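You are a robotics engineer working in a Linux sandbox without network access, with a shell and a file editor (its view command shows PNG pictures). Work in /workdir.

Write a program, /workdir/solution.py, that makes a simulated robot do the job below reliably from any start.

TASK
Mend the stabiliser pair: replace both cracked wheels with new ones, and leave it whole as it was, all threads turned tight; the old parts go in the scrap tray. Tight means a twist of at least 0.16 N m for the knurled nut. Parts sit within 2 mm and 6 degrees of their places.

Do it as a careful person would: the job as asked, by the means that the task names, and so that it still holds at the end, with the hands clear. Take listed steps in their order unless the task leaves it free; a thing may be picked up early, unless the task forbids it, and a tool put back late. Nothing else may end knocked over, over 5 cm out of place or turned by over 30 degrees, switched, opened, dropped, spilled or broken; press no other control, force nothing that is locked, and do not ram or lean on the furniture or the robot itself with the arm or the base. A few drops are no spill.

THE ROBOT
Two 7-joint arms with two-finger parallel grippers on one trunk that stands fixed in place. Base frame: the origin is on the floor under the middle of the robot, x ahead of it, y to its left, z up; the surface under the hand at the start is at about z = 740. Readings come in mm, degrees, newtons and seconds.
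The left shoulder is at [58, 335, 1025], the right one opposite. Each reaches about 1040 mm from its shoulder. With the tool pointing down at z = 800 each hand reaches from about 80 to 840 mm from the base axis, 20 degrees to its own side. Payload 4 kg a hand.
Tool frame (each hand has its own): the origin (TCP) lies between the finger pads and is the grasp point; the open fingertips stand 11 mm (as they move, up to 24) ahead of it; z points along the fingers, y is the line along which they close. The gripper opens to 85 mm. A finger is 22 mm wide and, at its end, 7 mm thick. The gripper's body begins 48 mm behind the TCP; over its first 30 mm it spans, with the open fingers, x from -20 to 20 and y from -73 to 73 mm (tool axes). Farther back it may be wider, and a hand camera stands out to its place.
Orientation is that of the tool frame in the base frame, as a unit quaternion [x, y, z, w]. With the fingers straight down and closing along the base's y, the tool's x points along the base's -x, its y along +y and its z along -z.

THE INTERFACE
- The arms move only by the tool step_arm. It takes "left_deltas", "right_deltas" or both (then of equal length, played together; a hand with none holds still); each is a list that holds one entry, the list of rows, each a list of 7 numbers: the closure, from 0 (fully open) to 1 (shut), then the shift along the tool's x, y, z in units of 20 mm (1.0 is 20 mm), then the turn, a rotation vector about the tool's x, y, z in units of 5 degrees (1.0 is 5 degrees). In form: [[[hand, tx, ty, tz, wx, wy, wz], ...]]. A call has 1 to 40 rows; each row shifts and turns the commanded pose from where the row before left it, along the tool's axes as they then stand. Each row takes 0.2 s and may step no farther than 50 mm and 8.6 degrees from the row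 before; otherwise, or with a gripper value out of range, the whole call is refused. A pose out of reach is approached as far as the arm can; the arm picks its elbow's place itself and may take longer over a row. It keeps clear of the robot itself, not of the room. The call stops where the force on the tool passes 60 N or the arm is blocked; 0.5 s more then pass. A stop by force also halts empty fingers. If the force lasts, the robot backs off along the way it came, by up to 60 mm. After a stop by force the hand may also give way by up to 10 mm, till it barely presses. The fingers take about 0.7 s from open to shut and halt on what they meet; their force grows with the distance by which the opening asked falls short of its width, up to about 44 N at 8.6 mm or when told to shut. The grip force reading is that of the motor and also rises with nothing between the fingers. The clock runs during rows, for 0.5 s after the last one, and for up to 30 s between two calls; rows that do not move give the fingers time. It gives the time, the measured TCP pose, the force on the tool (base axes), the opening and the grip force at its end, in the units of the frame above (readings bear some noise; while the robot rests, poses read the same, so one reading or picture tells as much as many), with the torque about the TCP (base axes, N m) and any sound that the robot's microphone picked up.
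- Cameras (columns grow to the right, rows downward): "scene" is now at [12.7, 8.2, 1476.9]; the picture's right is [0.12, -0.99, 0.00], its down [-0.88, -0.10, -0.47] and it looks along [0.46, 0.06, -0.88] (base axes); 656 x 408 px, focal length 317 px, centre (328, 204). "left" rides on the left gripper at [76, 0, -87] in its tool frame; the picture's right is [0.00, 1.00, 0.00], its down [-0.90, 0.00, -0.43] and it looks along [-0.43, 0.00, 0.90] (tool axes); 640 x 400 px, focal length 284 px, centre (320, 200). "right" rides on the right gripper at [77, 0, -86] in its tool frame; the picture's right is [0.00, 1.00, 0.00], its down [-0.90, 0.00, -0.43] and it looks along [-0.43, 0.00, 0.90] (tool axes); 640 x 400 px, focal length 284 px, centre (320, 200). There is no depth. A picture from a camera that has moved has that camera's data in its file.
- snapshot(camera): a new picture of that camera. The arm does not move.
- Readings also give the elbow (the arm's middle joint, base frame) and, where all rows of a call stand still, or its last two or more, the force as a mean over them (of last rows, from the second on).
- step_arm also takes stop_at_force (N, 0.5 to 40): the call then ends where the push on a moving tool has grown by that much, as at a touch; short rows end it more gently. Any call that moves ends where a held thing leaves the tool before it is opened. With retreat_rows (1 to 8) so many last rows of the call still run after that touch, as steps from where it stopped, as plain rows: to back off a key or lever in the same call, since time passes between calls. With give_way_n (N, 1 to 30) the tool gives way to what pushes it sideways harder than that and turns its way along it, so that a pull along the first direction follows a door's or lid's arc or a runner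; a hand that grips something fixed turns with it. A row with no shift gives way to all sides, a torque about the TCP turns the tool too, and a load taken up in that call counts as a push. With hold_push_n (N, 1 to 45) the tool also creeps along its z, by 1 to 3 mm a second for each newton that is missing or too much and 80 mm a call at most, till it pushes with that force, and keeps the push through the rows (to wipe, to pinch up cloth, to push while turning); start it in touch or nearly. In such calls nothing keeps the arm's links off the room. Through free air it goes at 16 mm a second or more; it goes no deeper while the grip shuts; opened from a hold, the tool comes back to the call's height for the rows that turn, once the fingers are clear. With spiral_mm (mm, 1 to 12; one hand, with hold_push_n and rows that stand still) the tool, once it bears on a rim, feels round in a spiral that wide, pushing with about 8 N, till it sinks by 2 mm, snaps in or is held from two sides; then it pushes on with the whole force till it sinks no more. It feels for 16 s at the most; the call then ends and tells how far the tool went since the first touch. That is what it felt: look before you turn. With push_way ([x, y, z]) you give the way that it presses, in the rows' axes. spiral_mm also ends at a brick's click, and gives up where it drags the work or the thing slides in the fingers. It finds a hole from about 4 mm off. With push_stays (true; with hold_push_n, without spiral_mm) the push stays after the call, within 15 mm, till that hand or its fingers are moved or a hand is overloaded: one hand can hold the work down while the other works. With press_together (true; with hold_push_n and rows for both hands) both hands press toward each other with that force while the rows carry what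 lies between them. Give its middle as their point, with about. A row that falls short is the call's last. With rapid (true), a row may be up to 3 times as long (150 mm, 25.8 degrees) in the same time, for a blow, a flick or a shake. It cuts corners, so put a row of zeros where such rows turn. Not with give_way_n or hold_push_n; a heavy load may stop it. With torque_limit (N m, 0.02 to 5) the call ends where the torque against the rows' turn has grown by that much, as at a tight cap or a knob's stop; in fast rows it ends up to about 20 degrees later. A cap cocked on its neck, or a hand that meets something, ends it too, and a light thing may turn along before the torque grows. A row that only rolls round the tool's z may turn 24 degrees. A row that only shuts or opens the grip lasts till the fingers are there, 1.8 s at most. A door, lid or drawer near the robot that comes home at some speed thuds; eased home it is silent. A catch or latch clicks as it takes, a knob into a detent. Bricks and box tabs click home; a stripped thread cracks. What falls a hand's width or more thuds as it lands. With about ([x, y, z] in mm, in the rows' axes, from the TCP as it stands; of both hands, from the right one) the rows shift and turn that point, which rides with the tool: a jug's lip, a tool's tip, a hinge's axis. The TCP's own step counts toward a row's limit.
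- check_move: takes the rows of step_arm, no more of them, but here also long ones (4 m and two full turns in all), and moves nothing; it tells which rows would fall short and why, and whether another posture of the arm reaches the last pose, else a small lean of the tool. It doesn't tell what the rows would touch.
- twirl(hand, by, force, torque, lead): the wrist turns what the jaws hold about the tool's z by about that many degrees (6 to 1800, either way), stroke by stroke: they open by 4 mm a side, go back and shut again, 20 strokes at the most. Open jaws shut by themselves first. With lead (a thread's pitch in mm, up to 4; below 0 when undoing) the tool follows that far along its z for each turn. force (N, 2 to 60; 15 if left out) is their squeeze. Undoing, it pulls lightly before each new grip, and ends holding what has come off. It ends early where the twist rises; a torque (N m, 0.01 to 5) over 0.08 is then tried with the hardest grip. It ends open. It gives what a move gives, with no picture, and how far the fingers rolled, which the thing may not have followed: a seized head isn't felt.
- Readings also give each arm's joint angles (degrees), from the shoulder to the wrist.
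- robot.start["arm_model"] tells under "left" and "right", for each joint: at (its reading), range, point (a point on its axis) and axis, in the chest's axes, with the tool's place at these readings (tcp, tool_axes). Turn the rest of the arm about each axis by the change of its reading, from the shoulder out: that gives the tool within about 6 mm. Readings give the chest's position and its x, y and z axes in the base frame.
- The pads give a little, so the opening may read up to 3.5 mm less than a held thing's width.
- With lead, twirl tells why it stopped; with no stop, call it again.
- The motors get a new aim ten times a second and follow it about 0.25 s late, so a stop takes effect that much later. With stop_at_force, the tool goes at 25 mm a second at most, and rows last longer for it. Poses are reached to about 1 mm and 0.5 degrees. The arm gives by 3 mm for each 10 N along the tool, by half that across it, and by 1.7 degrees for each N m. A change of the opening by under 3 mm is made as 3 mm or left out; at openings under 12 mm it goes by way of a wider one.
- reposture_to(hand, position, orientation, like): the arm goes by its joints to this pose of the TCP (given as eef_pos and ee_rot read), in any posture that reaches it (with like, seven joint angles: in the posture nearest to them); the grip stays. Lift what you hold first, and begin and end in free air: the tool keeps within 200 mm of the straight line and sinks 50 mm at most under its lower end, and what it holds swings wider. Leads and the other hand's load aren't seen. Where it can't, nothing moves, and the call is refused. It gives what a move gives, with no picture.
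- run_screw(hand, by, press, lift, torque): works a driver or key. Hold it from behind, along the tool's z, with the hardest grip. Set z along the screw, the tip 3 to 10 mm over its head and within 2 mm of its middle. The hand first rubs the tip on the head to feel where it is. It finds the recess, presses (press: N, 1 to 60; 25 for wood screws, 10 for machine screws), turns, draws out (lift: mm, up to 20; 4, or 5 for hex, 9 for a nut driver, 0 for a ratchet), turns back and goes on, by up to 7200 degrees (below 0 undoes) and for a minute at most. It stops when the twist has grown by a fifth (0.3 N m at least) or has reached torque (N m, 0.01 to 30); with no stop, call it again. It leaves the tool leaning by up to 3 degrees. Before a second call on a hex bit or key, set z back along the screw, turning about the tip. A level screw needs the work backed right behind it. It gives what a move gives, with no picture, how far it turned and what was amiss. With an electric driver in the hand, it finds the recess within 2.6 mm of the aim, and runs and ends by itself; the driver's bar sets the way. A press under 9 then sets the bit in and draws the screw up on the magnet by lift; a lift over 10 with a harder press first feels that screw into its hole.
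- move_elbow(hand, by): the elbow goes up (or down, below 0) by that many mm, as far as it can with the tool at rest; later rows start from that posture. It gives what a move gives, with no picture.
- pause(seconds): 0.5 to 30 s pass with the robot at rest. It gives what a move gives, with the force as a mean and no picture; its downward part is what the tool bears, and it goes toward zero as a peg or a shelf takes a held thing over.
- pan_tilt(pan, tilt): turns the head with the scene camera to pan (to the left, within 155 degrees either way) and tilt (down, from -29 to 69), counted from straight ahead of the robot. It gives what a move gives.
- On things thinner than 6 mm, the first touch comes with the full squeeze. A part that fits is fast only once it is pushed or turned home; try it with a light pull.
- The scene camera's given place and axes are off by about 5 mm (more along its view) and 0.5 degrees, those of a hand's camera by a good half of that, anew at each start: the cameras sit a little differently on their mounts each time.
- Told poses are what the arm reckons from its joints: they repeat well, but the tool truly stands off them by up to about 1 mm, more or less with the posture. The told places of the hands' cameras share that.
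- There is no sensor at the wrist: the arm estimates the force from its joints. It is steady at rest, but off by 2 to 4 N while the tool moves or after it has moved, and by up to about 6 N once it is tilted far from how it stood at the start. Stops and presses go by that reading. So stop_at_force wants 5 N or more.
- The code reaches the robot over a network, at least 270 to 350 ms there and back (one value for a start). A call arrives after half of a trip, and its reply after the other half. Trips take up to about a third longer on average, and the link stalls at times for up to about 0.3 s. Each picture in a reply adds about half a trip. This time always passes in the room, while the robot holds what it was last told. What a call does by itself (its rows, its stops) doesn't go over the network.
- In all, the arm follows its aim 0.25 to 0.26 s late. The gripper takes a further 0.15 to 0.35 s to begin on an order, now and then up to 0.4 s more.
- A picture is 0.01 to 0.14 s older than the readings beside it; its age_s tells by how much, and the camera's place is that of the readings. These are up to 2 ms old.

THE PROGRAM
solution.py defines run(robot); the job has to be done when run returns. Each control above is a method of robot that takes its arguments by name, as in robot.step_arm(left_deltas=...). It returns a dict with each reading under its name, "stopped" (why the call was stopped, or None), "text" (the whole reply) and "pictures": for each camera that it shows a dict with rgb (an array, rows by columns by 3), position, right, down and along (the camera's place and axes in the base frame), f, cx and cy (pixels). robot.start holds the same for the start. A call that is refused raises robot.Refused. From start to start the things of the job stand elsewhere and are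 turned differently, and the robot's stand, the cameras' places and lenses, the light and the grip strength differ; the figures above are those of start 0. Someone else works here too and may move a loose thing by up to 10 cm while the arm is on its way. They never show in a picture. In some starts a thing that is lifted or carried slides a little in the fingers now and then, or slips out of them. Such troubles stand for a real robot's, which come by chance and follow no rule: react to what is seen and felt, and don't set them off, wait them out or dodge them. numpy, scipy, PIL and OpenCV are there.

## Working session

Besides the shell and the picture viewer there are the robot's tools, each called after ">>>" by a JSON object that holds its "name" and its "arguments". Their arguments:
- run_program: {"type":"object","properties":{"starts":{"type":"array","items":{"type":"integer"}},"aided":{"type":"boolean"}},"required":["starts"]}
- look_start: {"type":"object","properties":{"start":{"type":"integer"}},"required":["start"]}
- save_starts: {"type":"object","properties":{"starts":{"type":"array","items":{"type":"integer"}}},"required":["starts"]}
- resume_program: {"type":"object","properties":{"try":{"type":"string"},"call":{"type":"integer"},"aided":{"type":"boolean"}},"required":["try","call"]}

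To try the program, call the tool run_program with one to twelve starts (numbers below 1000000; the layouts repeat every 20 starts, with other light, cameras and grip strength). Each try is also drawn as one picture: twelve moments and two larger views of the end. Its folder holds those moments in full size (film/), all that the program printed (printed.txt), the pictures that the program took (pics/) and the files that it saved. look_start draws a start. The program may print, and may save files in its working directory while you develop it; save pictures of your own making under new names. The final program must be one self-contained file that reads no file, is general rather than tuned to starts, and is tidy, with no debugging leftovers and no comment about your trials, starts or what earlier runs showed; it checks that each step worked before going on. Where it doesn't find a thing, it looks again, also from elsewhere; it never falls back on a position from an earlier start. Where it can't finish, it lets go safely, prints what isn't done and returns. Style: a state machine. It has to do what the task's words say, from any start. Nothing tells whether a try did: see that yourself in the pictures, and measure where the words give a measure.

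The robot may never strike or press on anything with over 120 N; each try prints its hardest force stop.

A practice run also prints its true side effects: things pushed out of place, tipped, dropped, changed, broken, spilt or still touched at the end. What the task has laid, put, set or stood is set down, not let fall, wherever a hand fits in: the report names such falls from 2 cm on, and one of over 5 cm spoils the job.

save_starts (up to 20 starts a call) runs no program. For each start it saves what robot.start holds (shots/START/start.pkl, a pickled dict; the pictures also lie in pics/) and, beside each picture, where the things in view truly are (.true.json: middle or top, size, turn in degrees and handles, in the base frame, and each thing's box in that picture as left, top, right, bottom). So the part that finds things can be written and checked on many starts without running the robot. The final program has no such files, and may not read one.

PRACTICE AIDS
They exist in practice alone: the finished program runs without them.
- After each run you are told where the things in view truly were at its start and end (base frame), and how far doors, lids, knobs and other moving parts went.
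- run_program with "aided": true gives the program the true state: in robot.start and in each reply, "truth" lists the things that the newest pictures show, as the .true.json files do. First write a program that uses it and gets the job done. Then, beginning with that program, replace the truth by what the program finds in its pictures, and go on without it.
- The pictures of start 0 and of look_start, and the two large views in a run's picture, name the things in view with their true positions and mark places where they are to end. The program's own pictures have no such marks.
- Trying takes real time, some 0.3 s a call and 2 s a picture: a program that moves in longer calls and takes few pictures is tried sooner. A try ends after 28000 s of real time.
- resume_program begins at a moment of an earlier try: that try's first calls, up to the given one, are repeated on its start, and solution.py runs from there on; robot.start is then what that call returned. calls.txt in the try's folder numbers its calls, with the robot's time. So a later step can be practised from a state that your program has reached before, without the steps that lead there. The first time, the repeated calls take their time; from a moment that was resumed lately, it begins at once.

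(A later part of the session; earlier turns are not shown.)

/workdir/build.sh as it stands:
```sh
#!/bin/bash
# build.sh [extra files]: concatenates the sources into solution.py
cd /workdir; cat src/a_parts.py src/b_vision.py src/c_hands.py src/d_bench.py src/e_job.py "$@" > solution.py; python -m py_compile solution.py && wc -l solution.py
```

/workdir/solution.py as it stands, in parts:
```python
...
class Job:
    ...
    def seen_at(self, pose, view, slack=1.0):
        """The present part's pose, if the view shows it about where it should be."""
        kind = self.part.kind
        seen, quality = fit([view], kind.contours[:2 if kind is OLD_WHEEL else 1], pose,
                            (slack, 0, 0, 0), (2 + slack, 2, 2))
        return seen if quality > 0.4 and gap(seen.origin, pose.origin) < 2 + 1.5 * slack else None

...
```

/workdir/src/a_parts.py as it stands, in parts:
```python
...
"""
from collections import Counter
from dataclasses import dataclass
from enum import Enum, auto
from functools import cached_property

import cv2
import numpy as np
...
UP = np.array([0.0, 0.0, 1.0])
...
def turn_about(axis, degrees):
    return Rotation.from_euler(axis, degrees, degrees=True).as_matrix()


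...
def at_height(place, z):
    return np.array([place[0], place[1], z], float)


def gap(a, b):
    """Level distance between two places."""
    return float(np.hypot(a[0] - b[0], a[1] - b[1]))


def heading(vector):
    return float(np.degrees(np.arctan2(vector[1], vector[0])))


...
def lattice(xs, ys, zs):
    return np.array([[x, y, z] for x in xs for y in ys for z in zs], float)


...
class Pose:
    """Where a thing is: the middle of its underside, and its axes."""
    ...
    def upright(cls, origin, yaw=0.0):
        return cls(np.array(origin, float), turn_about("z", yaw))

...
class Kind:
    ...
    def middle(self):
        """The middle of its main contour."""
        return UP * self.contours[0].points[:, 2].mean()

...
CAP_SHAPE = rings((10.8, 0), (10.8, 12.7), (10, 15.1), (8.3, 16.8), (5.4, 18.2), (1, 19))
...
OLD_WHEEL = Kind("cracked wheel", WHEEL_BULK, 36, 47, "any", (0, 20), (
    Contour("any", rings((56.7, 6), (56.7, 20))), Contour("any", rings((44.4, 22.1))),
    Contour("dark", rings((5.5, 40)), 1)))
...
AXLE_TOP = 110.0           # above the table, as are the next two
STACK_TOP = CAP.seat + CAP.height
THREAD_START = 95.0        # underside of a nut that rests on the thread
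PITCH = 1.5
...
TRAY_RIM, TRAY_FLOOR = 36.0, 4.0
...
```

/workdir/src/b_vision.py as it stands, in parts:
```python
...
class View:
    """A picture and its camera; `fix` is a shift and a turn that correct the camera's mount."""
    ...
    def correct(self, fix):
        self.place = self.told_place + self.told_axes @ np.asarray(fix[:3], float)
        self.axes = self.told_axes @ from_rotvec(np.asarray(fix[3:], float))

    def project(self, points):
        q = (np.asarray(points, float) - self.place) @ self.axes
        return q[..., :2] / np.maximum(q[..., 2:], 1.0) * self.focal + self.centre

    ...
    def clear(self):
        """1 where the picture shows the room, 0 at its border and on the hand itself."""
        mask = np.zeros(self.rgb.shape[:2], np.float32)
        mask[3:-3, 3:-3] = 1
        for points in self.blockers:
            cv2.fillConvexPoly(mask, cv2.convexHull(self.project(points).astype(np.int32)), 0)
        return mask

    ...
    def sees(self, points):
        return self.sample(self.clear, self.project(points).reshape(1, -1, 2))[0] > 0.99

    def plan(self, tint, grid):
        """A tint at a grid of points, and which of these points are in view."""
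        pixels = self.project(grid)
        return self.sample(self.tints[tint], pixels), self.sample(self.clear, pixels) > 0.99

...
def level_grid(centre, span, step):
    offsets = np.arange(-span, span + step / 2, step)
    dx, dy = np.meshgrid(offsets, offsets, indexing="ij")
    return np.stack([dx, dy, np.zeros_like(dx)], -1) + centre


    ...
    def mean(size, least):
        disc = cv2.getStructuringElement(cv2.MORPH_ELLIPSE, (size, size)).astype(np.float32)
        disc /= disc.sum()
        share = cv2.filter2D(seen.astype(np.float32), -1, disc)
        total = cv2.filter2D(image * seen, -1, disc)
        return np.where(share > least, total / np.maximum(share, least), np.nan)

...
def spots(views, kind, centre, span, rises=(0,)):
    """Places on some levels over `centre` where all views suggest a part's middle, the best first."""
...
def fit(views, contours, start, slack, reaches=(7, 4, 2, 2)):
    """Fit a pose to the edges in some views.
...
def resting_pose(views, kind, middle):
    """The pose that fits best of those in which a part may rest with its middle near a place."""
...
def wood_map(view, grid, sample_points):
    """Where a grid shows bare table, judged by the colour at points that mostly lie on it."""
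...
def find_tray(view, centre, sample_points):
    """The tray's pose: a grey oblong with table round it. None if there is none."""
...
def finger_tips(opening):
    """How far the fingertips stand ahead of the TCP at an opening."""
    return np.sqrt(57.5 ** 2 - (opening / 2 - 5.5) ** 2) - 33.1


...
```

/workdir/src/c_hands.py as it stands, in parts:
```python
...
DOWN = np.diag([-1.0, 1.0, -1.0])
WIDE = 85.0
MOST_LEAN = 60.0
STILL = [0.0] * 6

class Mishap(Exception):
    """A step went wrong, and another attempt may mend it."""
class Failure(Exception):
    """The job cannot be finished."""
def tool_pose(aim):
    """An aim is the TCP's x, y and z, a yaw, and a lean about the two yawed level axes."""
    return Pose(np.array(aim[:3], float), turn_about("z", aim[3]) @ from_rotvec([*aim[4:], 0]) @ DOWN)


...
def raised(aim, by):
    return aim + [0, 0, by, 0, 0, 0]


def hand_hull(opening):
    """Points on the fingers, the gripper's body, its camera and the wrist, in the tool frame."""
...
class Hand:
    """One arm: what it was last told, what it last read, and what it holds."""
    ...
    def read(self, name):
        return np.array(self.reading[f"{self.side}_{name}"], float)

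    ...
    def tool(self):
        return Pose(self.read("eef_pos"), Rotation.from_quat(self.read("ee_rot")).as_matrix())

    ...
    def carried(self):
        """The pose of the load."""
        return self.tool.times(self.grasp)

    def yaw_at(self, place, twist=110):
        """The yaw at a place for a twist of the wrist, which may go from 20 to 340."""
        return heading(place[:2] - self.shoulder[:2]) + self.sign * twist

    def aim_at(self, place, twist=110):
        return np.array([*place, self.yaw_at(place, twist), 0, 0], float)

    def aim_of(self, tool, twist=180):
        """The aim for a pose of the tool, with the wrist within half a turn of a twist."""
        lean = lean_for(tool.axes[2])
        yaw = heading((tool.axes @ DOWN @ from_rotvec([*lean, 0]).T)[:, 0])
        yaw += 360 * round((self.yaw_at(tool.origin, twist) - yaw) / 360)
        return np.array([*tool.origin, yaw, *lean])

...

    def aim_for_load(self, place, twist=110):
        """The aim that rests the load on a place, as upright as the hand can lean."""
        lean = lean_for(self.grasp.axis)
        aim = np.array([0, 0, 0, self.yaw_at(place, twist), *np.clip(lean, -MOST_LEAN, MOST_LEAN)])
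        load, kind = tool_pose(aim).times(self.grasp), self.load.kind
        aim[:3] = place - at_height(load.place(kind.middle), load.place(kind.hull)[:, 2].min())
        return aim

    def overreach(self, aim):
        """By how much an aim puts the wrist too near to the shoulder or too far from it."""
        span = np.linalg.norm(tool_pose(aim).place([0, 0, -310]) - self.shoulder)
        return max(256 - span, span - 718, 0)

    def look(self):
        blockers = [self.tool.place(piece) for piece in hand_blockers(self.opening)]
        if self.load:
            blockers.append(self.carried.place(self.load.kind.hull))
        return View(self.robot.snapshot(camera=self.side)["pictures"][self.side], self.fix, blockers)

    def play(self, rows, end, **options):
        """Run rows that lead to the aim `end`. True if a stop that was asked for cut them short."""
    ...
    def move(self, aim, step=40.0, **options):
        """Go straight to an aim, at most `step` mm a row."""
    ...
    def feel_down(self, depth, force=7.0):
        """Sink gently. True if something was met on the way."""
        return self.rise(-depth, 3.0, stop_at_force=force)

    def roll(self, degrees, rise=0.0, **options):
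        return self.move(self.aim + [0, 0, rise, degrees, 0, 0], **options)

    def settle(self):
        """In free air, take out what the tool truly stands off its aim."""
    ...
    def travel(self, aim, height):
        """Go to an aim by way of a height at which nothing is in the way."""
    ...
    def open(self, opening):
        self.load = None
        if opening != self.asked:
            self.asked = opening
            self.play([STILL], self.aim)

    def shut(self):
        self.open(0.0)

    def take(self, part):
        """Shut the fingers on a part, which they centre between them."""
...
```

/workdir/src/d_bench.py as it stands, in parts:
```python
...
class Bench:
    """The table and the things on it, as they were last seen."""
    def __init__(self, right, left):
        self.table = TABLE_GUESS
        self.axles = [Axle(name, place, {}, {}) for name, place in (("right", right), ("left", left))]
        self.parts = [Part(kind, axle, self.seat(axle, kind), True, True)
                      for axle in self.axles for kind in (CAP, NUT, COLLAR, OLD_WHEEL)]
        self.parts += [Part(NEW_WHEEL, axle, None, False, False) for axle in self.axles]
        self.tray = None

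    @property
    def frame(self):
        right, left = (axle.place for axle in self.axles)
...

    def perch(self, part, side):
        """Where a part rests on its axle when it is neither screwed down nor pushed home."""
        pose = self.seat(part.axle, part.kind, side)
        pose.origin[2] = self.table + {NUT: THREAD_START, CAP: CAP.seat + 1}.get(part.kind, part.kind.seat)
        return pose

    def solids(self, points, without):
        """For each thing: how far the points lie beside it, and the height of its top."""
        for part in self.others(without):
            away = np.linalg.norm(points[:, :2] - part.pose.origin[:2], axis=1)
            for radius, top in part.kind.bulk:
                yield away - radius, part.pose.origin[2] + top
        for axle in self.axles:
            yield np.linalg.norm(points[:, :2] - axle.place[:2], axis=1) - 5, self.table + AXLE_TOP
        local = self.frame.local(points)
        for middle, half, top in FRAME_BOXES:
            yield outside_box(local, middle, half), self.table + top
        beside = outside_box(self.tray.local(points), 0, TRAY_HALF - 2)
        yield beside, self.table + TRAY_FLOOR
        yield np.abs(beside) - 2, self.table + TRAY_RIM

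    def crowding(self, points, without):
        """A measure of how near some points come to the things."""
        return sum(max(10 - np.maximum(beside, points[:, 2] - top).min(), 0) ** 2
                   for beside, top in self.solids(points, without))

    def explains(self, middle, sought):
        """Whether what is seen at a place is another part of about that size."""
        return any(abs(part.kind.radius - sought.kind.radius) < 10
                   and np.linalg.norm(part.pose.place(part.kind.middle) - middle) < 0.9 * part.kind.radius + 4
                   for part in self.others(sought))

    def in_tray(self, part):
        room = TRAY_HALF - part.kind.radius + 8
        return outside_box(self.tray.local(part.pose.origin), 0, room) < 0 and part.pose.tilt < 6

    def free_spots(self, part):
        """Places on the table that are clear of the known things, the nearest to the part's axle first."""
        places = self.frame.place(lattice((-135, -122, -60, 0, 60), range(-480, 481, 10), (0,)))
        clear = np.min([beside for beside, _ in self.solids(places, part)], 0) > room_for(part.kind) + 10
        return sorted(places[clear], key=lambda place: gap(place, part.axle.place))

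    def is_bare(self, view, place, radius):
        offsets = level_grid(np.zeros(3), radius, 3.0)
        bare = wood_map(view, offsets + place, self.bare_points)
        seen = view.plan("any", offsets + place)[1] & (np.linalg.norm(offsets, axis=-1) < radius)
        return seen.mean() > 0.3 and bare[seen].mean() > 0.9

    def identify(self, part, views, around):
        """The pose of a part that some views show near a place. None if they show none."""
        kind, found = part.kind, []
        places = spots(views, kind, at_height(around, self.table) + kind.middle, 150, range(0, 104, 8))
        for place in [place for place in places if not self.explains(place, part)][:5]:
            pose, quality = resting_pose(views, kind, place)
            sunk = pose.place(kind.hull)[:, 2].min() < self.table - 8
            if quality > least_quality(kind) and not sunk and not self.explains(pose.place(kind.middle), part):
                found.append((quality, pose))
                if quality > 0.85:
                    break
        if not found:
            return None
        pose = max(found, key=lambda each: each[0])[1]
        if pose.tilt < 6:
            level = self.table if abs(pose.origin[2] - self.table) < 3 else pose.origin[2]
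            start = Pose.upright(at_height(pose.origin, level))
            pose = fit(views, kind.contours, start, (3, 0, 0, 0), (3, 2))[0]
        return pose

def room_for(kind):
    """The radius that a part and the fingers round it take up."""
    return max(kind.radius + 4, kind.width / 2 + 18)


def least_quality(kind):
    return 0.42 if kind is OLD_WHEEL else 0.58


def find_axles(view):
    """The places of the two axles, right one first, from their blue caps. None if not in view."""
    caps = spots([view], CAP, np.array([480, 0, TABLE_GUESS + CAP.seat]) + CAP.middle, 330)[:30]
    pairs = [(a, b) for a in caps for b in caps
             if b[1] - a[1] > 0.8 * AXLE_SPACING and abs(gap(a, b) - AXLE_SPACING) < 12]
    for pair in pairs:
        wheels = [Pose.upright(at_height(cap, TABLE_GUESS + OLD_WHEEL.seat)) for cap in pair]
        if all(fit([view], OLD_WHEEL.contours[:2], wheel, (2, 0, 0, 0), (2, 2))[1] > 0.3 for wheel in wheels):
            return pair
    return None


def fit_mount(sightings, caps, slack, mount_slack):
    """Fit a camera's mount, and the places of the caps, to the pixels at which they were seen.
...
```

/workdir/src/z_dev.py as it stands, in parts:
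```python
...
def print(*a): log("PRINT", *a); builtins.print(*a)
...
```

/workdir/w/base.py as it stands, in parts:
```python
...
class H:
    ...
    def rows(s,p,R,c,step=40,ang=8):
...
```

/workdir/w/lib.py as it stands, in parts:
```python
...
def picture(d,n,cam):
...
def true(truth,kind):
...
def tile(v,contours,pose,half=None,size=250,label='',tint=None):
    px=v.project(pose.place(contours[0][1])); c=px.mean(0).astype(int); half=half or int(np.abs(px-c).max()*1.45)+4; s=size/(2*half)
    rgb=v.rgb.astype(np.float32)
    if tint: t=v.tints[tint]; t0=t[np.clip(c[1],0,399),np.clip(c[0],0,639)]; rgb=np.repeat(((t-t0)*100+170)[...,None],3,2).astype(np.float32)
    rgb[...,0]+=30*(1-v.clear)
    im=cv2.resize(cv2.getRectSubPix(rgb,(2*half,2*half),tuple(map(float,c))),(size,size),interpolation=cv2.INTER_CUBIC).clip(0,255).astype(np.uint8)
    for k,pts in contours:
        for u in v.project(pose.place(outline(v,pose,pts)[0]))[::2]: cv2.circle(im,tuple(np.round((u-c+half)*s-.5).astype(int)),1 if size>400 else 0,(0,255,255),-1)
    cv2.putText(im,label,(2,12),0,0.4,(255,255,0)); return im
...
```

View /workdir/start0/pics/000_scene.png

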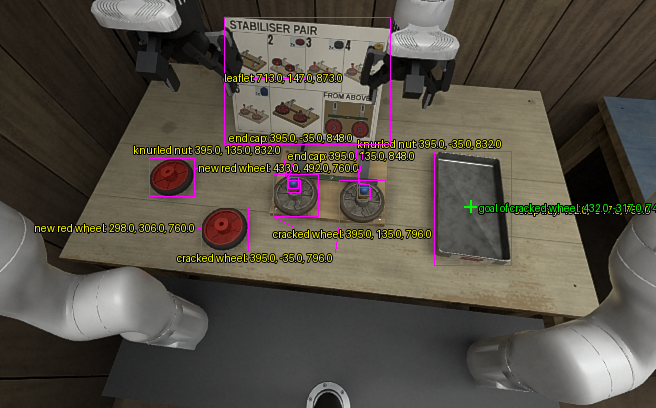

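```bash
cd /workdir && cp src/e_job.py w/e_job_old.py && python - <<'EOF'
import re
p='src/d_bench.py'; s=open(p).read()
s=s.replace('''        self.tray = None

''','''        self.tray = None
        self.unfit = []       # places that turned out not to be bare table

''',1)
s=s.replace('''    def solids(self, points, without):
''','''    def slot(self, wheel):
        """The place in the tray for an old wheel."""
        return self.tray.place([67 if wheel.axle is self.axles[0] else -67, 0, TRAY_FLOOR])

    def solids(self, points, without):
''',1)
s=s.replace('''        local = self.frame.local(points)
''','''        for place in self.unfit:
            yield np.linalg.norm(points[:, :2] - place[:2], axis=1) - 10, self.table
        local = self.frame.local(points)
''',1)
s=s.replace('''        return sum(max(10 - np.maximum(beside, points[:, 2] - top).min(), 0) ** 2
                   for beside, top in self.solids(points, without))
''','''        gaps = [np.maximum(beside, points[:, 2] - top).min() for beside, top in self.solids(points, without)]
        return sum(max(10 - each, 0) ** 2 for each in gaps + [points[:, 2].min() - self.table])
''',1)
a=s.index('    def is_bare('); b=s.index('def room_for(')
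s=s[:a]+'''    def is_bare(self, view, place, radius):
        """Whether a view shows nothing but table round a place."""
        offsets = level_grid(np.zeros(3), radius, 3.0)
        seen = view.plan("any", offsets + place)[1] & (np.linalg.norm(offsets, axis=-1) < radius)
        return wood_map(view, offsets + place, self.bare_points)[seen].sum() >= 0.85 * seen.sum()

    def sightings(self, part, views, around):
        """The poses in which some views may show a part near a place, the likeliest first."""
        kind, found = part.kind, []
        places = spots(views, kind, at_height(around, self.table) + kind.middle, 150, range(0, 104, 8))
        for place in [place for place in places if not self.explains(place, part)][:7]:
            pose, quality = resting_pose(views, kind, place)
            sunk = pose.place(kind.hull)[:, 2].min() < self.table - 8
            if quality > least_quality(kind) and not sunk and not self.explains(pose.place(kind.middle), part):
                found.append((quality, pose))
        for _, pose in sorted(found, key=lambda each: -each[0]):
            if pose.tilt < 6:
                level = self.table if abs(pose.origin[2] - self.table) < 3 else pose.origin[2]
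                start = Pose.upright(at_height(pose.origin, level))
                pose = fit(views, kind.contours, start, (3, 0, 0, 0), (3, 2))[0]
            yield pose


'''+s[b:]
s=s.replace('''def find_axles(view):''','''def seen_at(views, kind, pose, slack=1.0):
    """A part's pose if some views show it about where it should be, else None."""
    contours = kind.contours[:2 if kind is OLD_WHEEL else 1]
    seen, quality = fit(views, contours, pose, (slack, 0, 0, 0), (2 + slack, 2, 2))
    return seen if quality > 0.4 and gap(seen.origin, pose.origin) < 2 + 1.5 * slack else None


def find_axles(view):''',1)
open(p,'w').write(s)
p='src/a_parts.py'; s=open(p).read()
s=s.replace('''from collections import Counter
from dataclasses import dataclass
''','''from contextlib import suppress
from dataclasses import dataclass, field
''')
open(p,'w').write(s)
EOF
cat > src/e_job.py <<'EOF'


# ---------------------------------------------------------------- the job

class State(Enum):
    SURVEY = auto()
    CALIBRATE = auto()
    LOCATE = auto()
    CHOOSE = auto()
    SEARCH = auto()
    GRIP = auto()
    UNSCREW = auto()
    LIFT = auto()
    PARK = auto()
    SCRAP = auto()
    SLIDE_ON = auto()
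    TIGHTEN = auto()
    PRESS = auto()
    RECOVER = auto()
    INSPECT = auto()
    FINISH = auto()
    DONE = auto()


@dataclass
class Step:
    part: Part
    goal: State
    leads: list = field(default_factory=list)     # where searches have put the part since it was last held

    def __str__(self):
        verb = {State.PARK: "take off", State.SCRAP: "scrap", State.SLIDE_ON: "fit"}[self.goal]
        return f"{verb} the {self.part}"

    def doubts(self, pose):
        return sum(gap(pose.origin, lead) < 5 for lead in self.leads) >= 2


class Job:
    """The state machine: each state is a method that returns the next state."""

    ATTEMPTS = 10
    CARRY = 128.0             # above the table, for the underside of a load or for the fingertips
    STROKE = 300.0
    RUN_DOWN_TWIST = 0.25
    TIGHT_TWIST = 0.18

    def __init__(self, robot):
        self.robot = robot
        self.left, self.right = Hand(robot, "left"), Hand(robot, "right")
        self.hand = self.right
        self.head = robot.start["head pan, tilt"]
        self.scene_fix = np.zeros(6)
        self.bench = self.first_view = None
        self.steps = []
        self.mishaps = self.inspections = 0
        self.resume = State.SURVEY

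    def run(self):
        state = State.SURVEY
        while state is not State.DONE:
            if state in (State.SURVEY, State.CALIBRATE, State.LOCATE, State.CHOOSE):
                self.resume = state
            try:
                state = getattr(self, state.name.lower())()
            except (Mishap, Failure, self.robot.Refused) as trouble:
                print(f"{state.name.capitalize()}: {trouble}.")
                self.mishaps += 1
                if state is State.FINISH:
                    state = State.DONE
                elif isinstance(trouble, Failure) or self.mishaps >= self.ATTEMPTS:
                    state = State.FINISH
                else:
                    state = State.RECOVER
        if not self.bench:
            print("Not done: the whole job, as the stabiliser pair was not found.")
        for step in self.steps:
            print(f"Not done: {step}.")

    @property
    def step(self):
        return self.steps[0]

    @property
    def part(self):
        return self.step.part

    def step_done(self):
        self.steps.pop(0)
        self.mishaps = 0
        return State.CHOOSE

    # -- getting about

    def go(self, aim):
        """Take the working hand to an aim, over the parts and in front of the leaflet."""
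        hand, frame = self.hand, self.bench.frame
        height = self.bench.table + self.CARRY + (hand.load.kind.grip if hand.load else 24)
        if gap(hand.aim, aim) > 120:
            for end in (hand.aim, aim):
                depth = frame.local(end[:3])[0]
                if depth > 130:
                    corner = at_height(end[:3] - frame.axes[:, 0] * (depth - 90), height)
                    hand.travel(np.append(corner, end[3:]), height)
        hand.travel(aim, height)

    def rest(self, hand):
        aim = hand.aim_at(np.array([330.0, 470.0 * hand.sign, 1080.0]), 130)
        hand.travel(aim, aim[2])

    def use(self, hand):
        """Make a hand the working one, with the other one out of its way."""
        if hand is not self.hand:
            self.rest(self.hand)
            self.hand = hand

    def use_hand_for(self, place):
        """New wheels are for the left hand and all else for the right, as far as they reach."""
        hands = (self.left, self.right) if self.part.kind is NEW_WHEEL else (self.right, self.left)
        self.use(min(hands, key=lambda hand: hand.overreach(hand.aim_at(place))))

    def roomiest(self, aims, opening):
        """Of some aims, the one that leaves the hand most room and the arm most at ease."""
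        hand, hull = self.hand, hand_hull(opening)
        return min(aims, key=lambda aim: (
            self.bench.crowding(tool_pose(aim).place(hull), self.part) + 100 * hand.overreach(aim)
            + abs(aim[3] - hand.yaw_at(aim)) / 20 + 3 * np.abs(aim[4:]).sum()))

    # -- looking

    def scene_views(self):
        """Views of the scene camera with the hands out of the way, straight on first."""
        for hand in (self.left, self.right):
            self.rest(hand)
        pan, tilt = self.head
        for turn, nod in ((0, 0), (25, -6), (-25, -6), (0, -15)):
            self.robot.pan_tilt(pan=pan + turn, tilt=tilt + nod)
            yield View(self.robot.snapshot(camera="scene")["pictures"]["scene"], self.scene_fix)

    def locate_tray(self):
        for view in self.scene_views():
            tray = find_tray(view, self.bench.frame.origin, self.bench.bare_points)
            if tray:
                self.bench.tray = tray
                return
        raise Mishap("the scrap tray is not in view")

    def confirm(self, part, slack, complaint):
        """Look whether a part is where it should be, and take its place from the picture."""
        seen = seen_at([self.hand.look()], part.kind, part.pose, slack)
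        if not seen:
            part.sure = False
            raise Mishap(f"the {part} {complaint}")
        if not part.mounted:
            part.pose = seen

    def touch_cap(self, axle, force=6.0):
        """Press on a fitted cap with shut fingers, and give the TCP's height as they touch it."""
        hand = self.hand
        hand.shut()
        self.go(hand.aim_at(at_height(axle.reckoned[hand.side], self.bench.table + STACK_TOP + 40)))
        if not hand.feel_down(32, force):
            self.bench.part(CAP, axle).sure = False
            raise Mishap(f"there is no cap on the {axle.name} axle")
        return hand.tool.origin[2]

    # -- states: getting to know the bench

    def survey(self):
        """Find the axles and list the steps."""
        for view in self.scene_views():
            caps = find_axles(view)
            if caps:
                break
        else:
            raise Mishap("the axles are not in view")
        self.first_view = view
        bench = self.bench = Bench(*caps)
        self.steps = [Step(bench.part(kind, axle), State.SCRAP if kind is OLD_WHEEL else State.PARK)
                      for axle in bench.axles for kind in (CAP, NUT, COLLAR, OLD_WHEEL)]
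        self.steps += [Step(bench.part(kind, axle), State.SLIDE_ON)
                       for kind in (NEW_WHEEL, COLLAR, NUT, CAP) for axle in bench.axles]
        return State.CALIBRATE

    def calibrate(self):
        """Tie all three cameras to the caps, whose height is felt."""
        bench = self.bench
        caps = np.array([bench.seat(axle, CAP).place(CAP.middle) for axle in bench.axles])
        sightings = [(self.first_view, k, pixel) for k, pixel in enumerate(self.first_view.project(caps))]
        for hand in (self.left, self.right):
            self.use(hand)
            caps = self.calibrate_hand(caps)
        self.scene_fix = fit_mount(sightings, caps, (0.1, 0.1), (5, 0.5))[0]
        for axle, cap in zip(bench.axles, caps):
            axle.place = cap
        for part in bench.parts:
            if part.mounted:
                part.pose, part.sure = bench.seat(part.axle, part.kind), True
        return State.LOCATE

    def calibrate_hand(self, caps):
        hand, bench = self.hand, self.bench
        hand.open(WIDE)
        middle, sightings = caps.mean(0), []
        for place, rise, twist in ((middle, 120, 290), (middle, 60, 215), (middle, 120, 140),
                                   (middle, 60, 65), (caps[1], 50, 110), (caps[0], 50, 110)):
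            self.go(hand.aim_at(place + UP * rise, twist + 7 * self.mishaps))
            view = hand.look()
            for k, cap in enumerate(caps):
                for spot in spots([view], CAP, cap, 40)[:1]:
                    pose, quality = fit([view], CAP.contours, Pose.upright(spot - CAP.middle), (5, 4, 0, 0))
                    if quality > 0.6 and view.sees(pose.place(CAP_SHAPE)).all():
                        sightings.append((view, k, view.project(pose.place(CAP.middle))))
        if len(sightings) < 7:
            raise Mishap(f"the {hand.side} camera does not see the caps well")
        _, caps, _ = fit_mount(sightings, caps, (30, 10), (4, 0.4))
        for axle, cap in zip(bench.axles, caps):
            axle.reckoned[hand.side] = cap
            axle.cap_touch[hand.side] = self.touch_cap(axle)
        touches = [axle.cap_touch[hand.side] for axle in bench.axles]
        bench.table = np.mean(touches) - finger_tips(0) - STACK_TOP
        caps[:, 2] = bench.table + CAP.seat + CAP.middle[2]
        hand.fix, caps, miss = fit_mount(sightings, caps, (30, 0.2), (4, 0.4))
        if miss > 2.5:
            raise Mishap(f"the views of the {hand.side} camera disagree")
        for axle, cap in zip(bench.axles, caps):
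            axle.reckoned[hand.side] = cap
        return caps

    def locate(self):
        """Find the tray and, roughly, the new wheels."""
        bench = self.bench
        self.locate_tray()
        missing = [part for part in bench.parts if not part.pose]
        for view in self.scene_views():
            for place in spots([view], NEW_WHEEL, bench.frame.origin + NEW_WHEEL.middle, 700):
                start = Pose.upright(place - NEW_WHEEL.middle)
                pose, quality = fit([view], NEW_WHEEL.contours[:1], start, (5, 0, 0, 0), (3, 2))
                if quality > 0.65 and not bench.explains(place, missing[0]):
                    missing.pop(0).pose = pose
                    if not missing:
                        return State.CHOOSE
        raise Mishap("the new wheels are not in view")

    # -- states: taking a part

    def choose(self):
        """Set about the next step."""
        if not self.steps:
            return State.INSPECT
        part = self.part
        if not part.sure:
            return State.SEARCH
        if self.step.goal is State.SCRAP:
            self.locate_tray()
        self.use_hand_for(part.pose.place(UP * part.kind.grip))
        if part.mounted:
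            part.pose.origin[:2] = part.axle.reckoned[self.hand.side][:2]
        return State.GRIP

    def search(self):
        """Look for the part in pairs of views: where it was last, then ever farther from there."""
        part, bench = self.part, self.bench
        last = part.pose.origin
        raster = bench.frame.place(lattice((-130, 0, 130), range(-450, 451, 150), (0,)))
        for around in [last, *sorted(raster, key=lambda place: gap(place, last))]:
            for twists in ((110, 240), (50, 300))[:2 if gap(around, last) < 120 else 1]:
                views = self.look_over(around, twists)
                perch = part.pose if part.mounted else bench.perch(part, self.hand.side)
                perched = gap(last, perch.origin) < 40 and seen_at(views, part.kind, perch)
                for pose in chain([perch] if perched else [], bench.sightings(part, views, around)):
                    if not self.step.doubts(pose):
                        self.step.leads.append(pose.origin.copy())
                        part.mounted = gap(pose.origin, perch.origin) < 5 and pose.tilt < 15
                        part.pose, part.sure = perch if part.mounted else pose, True
                        return State.CHOOSE
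        raise Failure(f"the {part} is nowhere in view")

    def look_over(self, place, twists):
        """Views of the table round a place, taken from in front of the leaflet."""
        frame = self.bench.frame
        depth, across, _ = frame.local(place)
        lookout = frame.place([min(depth, 130), across, 130 + 1.75 * self.part.kind.radius])
        self.use_hand_for(lookout)
        views = []
        for twist in twists:
            self.go(self.hand.aim_at(lookout, twist))
            self.hand.open(WIDE)
            views.append(self.hand.look())
        return views

    def grip(self):
        """Bring the open fingers round the part and shut them."""
        hand, part = self.hand, self.part
        opening = part.kind.width + 20
        aims = list(hand.aims_to_grip(part))
        if not aims:
            raise Failure(f"the {part} lies so that it cannot be gripped")
        aim = self.roomiest(aims, opening)
        self.go(raised(aim, 60))
        hand.open(opening)
        if not part.mounted:
            before = part.pose.origin
            self.confirm(part, 3, "is no longer there")
            aim[:3] += part.pose.origin - before
        hand.move(raised(aim, 45))
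        if hand.feel_down(45):
            if hand.aim[2] > aim[2] + 3:
                part.sure = False
                raise Mishap(f"the fingers met something by the {part}")
            hand.rise(3)
        hand.settle()
        if part.kind is NUT and part.mounted:
            return State.UNSCREW
        hand.take(part)
        return State.LIFT

    def regrip_nut(self, yaw):
        """Open, roll the wrist to a yaw and take the nut again."""
        hand, nut = self.hand, self.part
        hand.open(NUT.width + 13)
        hand.roll(yaw - hand.aim[3])
        hand.move(np.array([*nut.pose.place(UP * NUT.grip), yaw, 0, 0]))
        hand.settle()
        hand.take(nut)

    def unscrew(self):
        """Undo the nut stroke by stroke, until it follows a light pull."""
        hand, nut = self.hand, self.part
        lead, free = PITCH * self.STROKE / 360, self.bench.table + THREAD_START
        for _ in range(14):
            self.regrip_nut(hand.yaw_at(nut.pose.origin, 175) - self.STROKE / 2)
            if nut.pose.origin[2] >= free:
                before = hand.tool.origin[2]
                hand.rise(4.0)
                if hand.tool.origin[2] > before + 2.5:
                    return State.LIFT
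                hand.rise(-4.0)
            hand.roll(self.STROKE, lead)
            nut.pose.origin[2] = min(nut.pose.origin[2] + lead, free)
        raise Mishap(f"the {nut} does not come off")

    def lift(self):
        """Draw the part off its axle, or off whatever it lies on."""
        hand, part = self.hand, self.part
        self.step.leads.clear()
        if part.mounted:
            rise = self.bench.table + AXLE_TOP + 8 - hand.carried.origin[2]
            if part.kind is CAP:
                hand.rise(rise + 6, 3.0)
            elif hand.rise(rise, 5.0, stop_at_force=25):
                raise Mishap(f"the {part} sticks on its axle")
        else:
            hand.rise(15, 8.0)
        part.mounted = False
        if self.step.goal is State.SLIDE_ON and part.pose.tilt > 0:
            raise Mishap(f"the {part} lay askew and is stood up first")
        return self.step.goal

    # -- states: putting it down

    def aim_to_set_down(self, place):
        aims = [self.hand.aim_for_load(place, twist) for twist in range(35, 326, 15)]
        return self.roomiest(aims, self.part.kind.width + 16)

    def set_down(self, place):
        """Stand the load on a place and let go of it. False if it met no footing there."""
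        hand, part = self.hand, self.part
        aim = self.aim_to_set_down(place)
        self.go(raised(aim, 42))
        if not hand.feel_down(50) or hand.aim[2] > aim[2] + 12:
            return False
        load = hand.carried
        part.pose = Pose.upright(at_height(load.place(part.kind.middle), place[2]))
        part.sure = load.tilt < 4
        hand.open(part.kind.width + 16)
        hand.rise(60, 15.0)
        if part.sure:
            self.confirm(part, 5, "does not stand where it was put")
        return True

    def parking_places(self):
        return [place for place in self.bench.free_spots(self.part)
                if not self.hand.overreach(self.hand.aim_at(place + UP * self.part.kind.grip))]

    def park(self):
        """Stand the load on a free piece of the table."""
        for looks_left in (2, 1, 0):
            places = self.parking_places()
            if not places:
                raise Failure("there is no room on the table")
            self.go(raised(self.aim_to_set_down(places[0]), self.CARRY))
            if not looks_left or self.bench.is_bare(self.hand.look(), places[0], room_for(self.part.kind)):
                if self.set_down(places[0]):
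                    return self.step_done() if self.step.goal is State.PARK else State.CHOOSE
            self.bench.unfit.append(places[0])
        raise Mishap(f"the {self.part} finds no footing on the table")

    def scrap(self):
        """Lay the old wheel in the tray."""
        hand, bench, wheel = self.hand, self.bench, self.part
        if hand.overreach(hand.aim_for_load(bench.slot(wheel))):
            raise Mishap(f"the tray is out of the {hand.side} hand's reach")
        if not self.set_down(bench.slot(wheel)):
            raise Mishap(f"the {wheel} finds no footing in the tray")
        self.locate_tray()
        if not bench.in_tray(wheel):
            raise Mishap(f"the {wheel} does not lie in the tray")
        return self.step_done()

    def slide_on(self):
        """Put the load over its axle and let it down till it bears."""
        hand, part, top = self.hand, self.part, self.bench.table + AXLE_TOP
        perch = self.bench.perch(part, hand.side)
        self.go(hand.aim_for_load(at_height(perch.origin, top + 11)))
        hand.settle()
        for _ in range(3):
            hand.feel_down(hand.carried.origin[2] - perch.origin[2] + 6)
            if hand.carried.origin[2] < min(perch.origin[2] + 12, top - 4):
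                part.pose, part.mounted = perch, True
                return {NUT: State.TIGHTEN, CAP: State.PRESS}.get(part.kind) or self.leave_fitted()
            hand.play([STILL] * 3, hand.aim, hold_push_n=8, spiral_mm=4)
        raise Mishap(f"the {part} does not go on")

    def leave_fitted(self):
        """Let go of a part on its axle, and see that it sits on its seat."""
        hand, part = self.hand, self.part
        part.pose = self.bench.seat(part.axle, part.kind, hand.side)
        hand.open(part.kind.width + 20)
        hand.rise(part.pose.origin[2] + part.kind.height + 60 - hand.aim[2], 15.0)
        self.confirm(part, 1, "is not on its seat")
        return self.step_done()

    def tighten(self):
        """Run the nut down stroke by stroke, until it sits on the collar and takes a firm twist."""
        hand, nut = self.hand, self.part
        seat = self.bench.table + NUT.seat
        start = hand.yaw_at(nut.pose.origin, 175) + self.STROKE / 2
        for _ in range(14):
            self.regrip_nut(start)
            hand.rise(-1.2)
            stopped = hand.roll(-self.STROKE, -PITCH * self.STROKE / 360, torque_limit=self.RUN_DOWN_TWIST)
            nut.pose.origin[2] = max(nut.pose.origin[2] - PITCH * (start - hand.aim[3]) / 360, seat)
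            if (stopped or nut.pose.origin[2] == seat) and self.twist_taken() > self.TIGHT_TWIST:
                if nut.pose.origin[2] > seat + 2.5:
                    raise Mishap(f"the {nut} jams above its seat")
                return self.leave_fitted()
        raise Mishap(f"the {nut} does not get tight")

    def twist_taken(self):
        """Turn the nut on with the full grip, and give the twist over that of the empty hand."""
        hand = self.hand

        def twist():
            readings = []
            for _ in range(6):
                hand.roll(-8)
                readings.append(hand.read("torque")[2])
            return np.mean(readings)

        self.regrip_nut(hand.yaw_at(hand.aim, 175) + 60)
        hand.roll(-30)
        loaded = twist()
        hand.open(NUT.width + 13)
        hand.roll(60)
        hand.roll(-12)
        return loaded - twist()

    def press(self):
        """Push the cap home, and feel that it stands as high as it stood before."""
        hand, cap = self.hand, self.part
        hand.open(CAP.width + 20)
        hand.rise(32, 15.0)
        for force in (32, 40, 40):
            self.touch_cap(cap.axle, force)
            if self.touch_cap(cap.axle) < cap.axle.cap_touch[hand.side] + 0.6:
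                hand.rise(10)
                return self.leave_fitted()
        raise Mishap(f"the {cap} does not go home")

    # -- states: mending and ending

    def let_go(self):
        """Part the fingers a little more than the present part is wide."""
        if self.steps:
            self.hand.open(max(self.hand.asked, self.part.kind.width + 16))

    def recover(self):
        """Free the hand, so that the step can begin anew."""
        if self.hand.load and not self.hand.load.mounted:
            return State.PARK
        self.let_go()
        return self.resume

    def inspect(self):
        """Look the work over, and list again what has not held."""
        bench = self.bench
        self.use(self.right)
        self.locate_tray()
        for kind, goal in ((OLD_WHEEL, State.SCRAP), (CAP, State.SLIDE_ON)):
            for axle in bench.axles:
                part = bench.part(kind, axle)
                self.go(self.hand.aim_at(part.pose.origin + UP * (kind.grip + 90)))
                self.hand.open(WIDE)
                part.sure = bool(seen_at([self.hand.look()], kind, part.pose, 5))
                if not part.sure or (kind is OLD_WHEEL and not bench.in_tray(part)):
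                    self.steps.append(Step(part, goal))
        self.inspections += 1
        return State.CHOOSE if self.steps and self.inspections < 3 else State.FINISH

    def finish(self):
        """Put down whatever is still held, and take the hands clear."""
        if self.hand.load and not self.hand.load.mounted:
            with suppress(Mishap):
                any(self.set_down(place) for place in self.parking_places()[:30:10])
        self.let_go()
        self.rest(self.hand)
        return State.DONE


def run(robot):
    Job(robot).run()
EOF
python - <<'EOF'
p='/workdir/src/a_parts.py'; s=open(p).read()
s=s.replace("from functools import cached_property\n","from functools import cached_property\nfrom itertools import chain\n")
open(p,'w').write(s)
p='/workdir/src/c_hands.py'; s=open(p).read()
s=s.replace('''    def aim_for_load(self, place, twist=110):''','''    def aims_to_grip(self, part):
        """Aims from above at which the ends of the pads close across a part, however it lies."""
        for bend in (0, 12, -12, 65, 90, 155, 168):
            contact = part.pose.place(UP * (part.kind.grip - PAD_END + 2.5 * (abs(bend) == 12)))
            for spin in range(0, 360, 15):
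                axes = part.pose.axes @ turn_about("z", spin) @ turn_about("y", bend) @ DOWN
                if axes[2, 2] < -0.84:
                    aim = self.aim_of(Pose(contact - PAD_END * axes[:, 2], axes))
                    if abs(aim[3] - self.yaw_at(aim, 180)) < 146:
                        yield aim

    def aim_for_load(self, place, twist=110):''',1)
s=s.replace("MOST_LEAN = 60.0\n","PAD_END = 19.0             # ahead of the TCP, where the pads take a part\nMOST_LEAN = 60.0\n")
open(p,'w').write(s)
EOF
./build.sh
```

```text
1319 solution.py
```

```bash
cd /workdir && python - <<'EOF'
p='src/d_bench.py'; s=open(p).read()
a=s.index('    def perch('); b=s.index('    def slot(')
s=s[:a]+'''    def perch(self, part, side):
        """Where a part rests on its axle before it is screwed down or pushed home."""
        pose = self.seat(part.axle, part.kind, side)
        height = self.table + {NUT: THREAD_START, CAP: CAP.seat + 1}.get(part.kind, part.kind.seat)
        pose.origin[2] = min(height, part.pose.origin[2]) if part.mounted else height
        return pose

'''+s[b:]
open(p,'w').write(s)
p='src/e_job.py'; s=open(p).read()
s=s.replace("perch = part.pose if part.mounted else bench.perch(part, self.hand.side)","perch = bench.perch(part, self.hand.side)")
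s=s.replace("part.pose.tilt > 0:","part.pose.tilt > 1:")
s=s.replace('''            with suppress(Mishap):
                any(self.set_down(place) for place in self.parking_places()[:30:10])
''','''            with suppress(Mishap, self.robot.Refused):
                for place in self.parking_places()[:30:10]:
                    if self.set_down(place):
                        break
''')
open(p,'w').write(s)
EOF
cat > src/z_dev.py <<'EOF'


# ================================================================ practice only
import builtins, pickle, time, traceback, zlib
_log = open("log.txt", "w")
def log(*a): builtins.print(*a, file=_log, flush=True)
def print(*a): log("PRINT", *a)
def r1(v): return [round(float(x), 1) for x in v]
class Spy:
    def __init__(s, robot): s.r = robot; s.start = robot.start; s.Refused = robot.Refused; s.n = 0; s.t = 0; s.truth = []
    def __getattr__(s, name):
        def call(**k):
            rep = getattr(s.r, name)(**k); s.n += 1; s.t = rep.get("time_s", s.t); s.rep = rep
            extra = [x[:200] for x in rep["text"].split("\n") if not x.startswith(("left_", "right_", "chest", "head", "time_s", "truth", "stopped in", "stops so", "picture", "left joints", "right joints"))]
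            if name == "step_arm":
                d = "left" if "left_deltas" in k else "right"; rows = np.array(k[d + "_deltas"][0])
                opts = {a: b for a, b in k.items() if not a.endswith("deltas")}
                log(f" {s.n} t{s.t:.0f} {d[0]} n{len(rows)} c{rows[0,0]:.2f} d{r1(rows[:,1:4].sum(0)*20)} w{rows[:,6].sum()*5:.0f}", opts or "", "p", rep[d + "_eef_pos"], "F", rep[d + "_wrist_force"], "T", rep[d + "_torque"][2], "o", rep[d + "_grip_width"], "q7", rep[d + "_joint angles"][6], (rep["stopped"] or "").split("): ")[-1][:32], extra or "")
            else:
                log(f" {s.n} t{s.t:.0f} {name}", k if name != "check_move" else rep["text"][:200])
            if "truth" in rep and name == "snapshot":
                t = rep["truth"]; s.truth = t["things"] if isinstance(t, dict) else t
            return rep
        return call
_look = Hand.look
def look(self):
    v = _look(self); spy = self.robot
    with open("views.pkl", "ab") as f: pickle.dump((spy.n, self.side, self.fix, self.tool.origin, self.tool.axes, self.opening, spy.truth), f)
    return v
Hand.look = look
NAMES = {"new wheel": "new red wheel"}
def truth_of(kind, mid):
    t = [t for t in JOB.robot.truth if t["name"] == NAMES.get(kind.name, kind.name) and "centre" in t]
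    return min(t, key=lambda t: np.linalg.norm(t["centre"] - mid)) if t else None
def versus(kind, pose):
    mid = pose.place(UP * kind.height / 2); t = truth_of(kind, mid)
    return f"at {r1(mid)} tilt {pose.tilt:.0f}" + (f" TRUE off {r1(t['centre'] - mid)} tilt {t['tilt']}" if t else "")
_fit, _last = fit, [0]
def fit(*a):
    r = _fit(*a); _last[0] = r; return r
_seen_at = seen_at
def seen_at(views, kind, pose, slack=1.0):
    r = _seen_at(views, kind, pose, slack); p, q = _last[0]
    log("    SEEN", JOB.state, kind.name, bool(r), "q", round(q, 2), "shift", r1((p.origin - pose.origin)[:2]), versus(kind, p)); return r
_resting = resting_pose
def resting_pose(views, kind, middle):
    p, q = _resting(views, kind, middle)
    log("    rest", kind.name, "spot", r1(middle), "q", round(q, 2), versus(kind, p)); return p, q
_is_bare = Bench.is_bare
def is_bare(self, view, place, radius):
    r = _is_bare(self, view, place, radius)
    if not r: log("    NOTBARE", r1(place))
    return r
Bench.is_bare = is_bare
_fit_mount = fit_mount
def fit_mount(*a):
    r = _fit_mount(*a); log("    mount", len(a[0]), np.round(r[0], 2), np.round(r[1], 2).tolist(), round(r[2], 2)); return r
def _wrap(name):
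    f = getattr(Job, name)
    def g(self):
        self.state = name
        log("==", name.upper(), self.steps[0] if self.steps else "", "t", self.robot.t)
        r = f(self)
        if name == "search": log("    FOUND", self.part.kind.name, "mounted" if self.part.mounted else "", versus(self.part.kind, self.part.pose))
        return r
    setattr(Job, name, g)
for _s in State:
    if _s is not State.DONE: _wrap(_s.name.lower())
def peek(hand, tag):
    hand.look(); c = hand.carried; mid = c.place(UP * hand.load.kind.height / 2); t = truth_of(hand.load.kind, mid)
    if t: log("    HELD", tag, hand.load.kind.name, "off(tool)", r1((t["centre"] - mid) @ hand.tool.axes), "tilt", t["tilt"], "believed", round(c.tilt), "z", t["centre"][2])
PEEK = True
_feel = Hand.feel_down
def feel_down(self, *a):
    if self.load and PEEK: peek(self, "pre")
    return _feel(self, *a)
Hand.feel_down = feel_down
_tt = Job.twist_taken
def twist_taken(self):
    r = _tt(self); log("    TWIST", round(r, 2), "nut z", round(self.part.pose.origin[2] - self.bench.table, 1)); return r
Job.twist_taken = twist_taken
def run(robot):
    global JOB, RNG
    RNG = np.random.default_rng(zlib.crc32(robot.start["pictures"]["scene"]["rgb"].tobytes()))
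    JOB = job = Job(Spy(robot))
    try:
        job.run()
    except Exception:
        log(traceback.format_exc()); builtins.print(traceback.format_exc()[-300:])
    builtins.print("end t", job.robot.t, "calls", job.robot.n, "left", len(job.steps))
EOF
python - <<'EOF'
p='/workdir/w/lib.py'; s=open(p).read()
s=s.replace("contours[0][1]","contours[0].points").replace("for k,pts in contours:","for pts in [c.points for c in contours]:")
open(p,'w').write(s)
EOF
cat > w/t6.py <<'EOF'
exec(open('w/lib.py').read())
for i in range(20):
    s=pickle.load(open(f'shots/{i}/start.pkl','rb')); th=json.load(open(f'shots/{i}/pics/000_scene.true.json'))['things']
    v=View(s['pictures']['scene']); t0=time.time()
    ax=find_axles(v)
    tr=sorted([t['centre'] for t in th if t['name']=='cracked wheel'],key=lambda c:c[1])
    if ax is None: print(i,'NO AXLES',tr); continue
    fix,_,miss=fit_mount([(v,k,v.project(ax[k])) for k in (0,1)],np.array([[c[0],c[1],839+CAP.middle[2]] for c in tr]),(0.01,0.01),(5,0.5))
    v.correct(fix); b=Bench(*np.array(tr))
    tray=find_tray(v,b.frame.origin,b.bare_points); b.tray=tray
    tt=[t for t in th if t['name']=='scrap tray' and 'centre' in t]
    ws=[fit([v],NEW_WHEEL.contours[:1],Pose.upright(p-NEW_WHEEL.middle),(5,0,0,0),(3,2)) for p in spots([v],NEW_WHEEL,b.frame.origin+NEW_WHEEL.middle,700)]
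    tw=np.array([t['centre'] for t in th if t['name']=='new red wheel'])
    print(i,(ax[0]-tr[0])[:2].round(),'tray',None if tray is None else (np.round((tray.origin-tt[0]['centre'])[:2]),round((heading(tray.axes[:,0])-tt[0]['yaw'])%180-90,1)) if tt else tray.origin,'wheels',[(round(min(gap(p.origin,w) for w in tw)),round(q,2)) for p,q in ws],round(time.time()-t0,1))
EOF
python w/t6.py; nproc
```

```text
0 [-8.  4.] tray (array([-0.,  7.]), 0.4) wheels [(3, 1.0), (3, 1.0)] 0.3
1 [1. 6.] tray (array([-1.,  4.]), 0.0) wheels [(2, 1.0), (2, 1.0)] 0.3
2 [-3. -4.] tray (array([0., 3.]), 0.4) wheels [(2, 1.0), (1, 1.0)] 0.3
3 [-2. -1.] tray (array([1., 0.]), 0.0) wheels [(3, 1.0), (2, 1.0)] 0.3
4 [-2. -5.] tray (array([-1.,  3.]), -0.5) wheels [(5, 1.0), (4, 1.0)] 0.5
5 [-0. -2.] tray [ 508.98 -319.68  740.  ] wheels [(3, 1.0), (3, 1.0)] 0.4
6 [-13.   0.] tray (array([1., 2.]), 0.6) wheels [(2, 1.0), (2, 1.0)] 0.5
7 [9. 7.] tray (array([2., 0.]), 0.4) wheels [(7, 1.0), (4, 1.0)] 0.5
8 [-20.  -4.] tray (array([2., 1.]), 0.2) wheels [(3, 1.0), (2, 1.0)] 0.5
9 [-8.  3.] tray (array([4., 0.]), 1.0) wheels [(6, 1.0), (6, 1.0)] 0.5
10 [ 2. -2.] tray (array([5., 1.]), -0.1) wheels [(4, 1.0), (3, 1.0)] 0.3
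11 [-4.  8.] tray (array([ 3., -1.]), 0.8) wheels [(1, 1.0), (2, 0.91)] 0.3
12 [ 0. -6.] tray (array([-4.,  5.]), -0.3) wheels [(6, 1.0), (5, 1.0)] 0.3
13 [14. -1.] tray (array([-5.,  6.]), -0.3) wheels [(8, 1.0), (9, 1.0)] 0.3
14 [-0.  2.] tray (array([-1.,  2.]), -0.1) wheels [(6, 1.0), (4, 1.0)] 0.5
15 [  7. -12.] tray (array([1., 3.]), 0.5) wheels [(4, 1.0), (2, 1.0)] 0.5
16 [-2. -0.] tray (array([-3.,  3.]), 0.3) wheels [(5, 1.0), (5, 1.0)] 0.5
17 [ 7. -5.] tray (array([2., 1.]), -0.2) wheels [(7, 1.0), (5, 1.0)] 0.5
18 [-13.  -1.] tray (array([-1.,  3.]), 0.1) wheels [(1, 1.0), (2, 1.0)] 0.5
19 [-18.   0.] tray (array([3., 0.]), 0.4) wheels [(4, 1.0), (2, 1.0)] 0.5
2
```

```bash
cd /workdir && ./build.sh src/z_dev.py
```

```text
1412 solution.py
```

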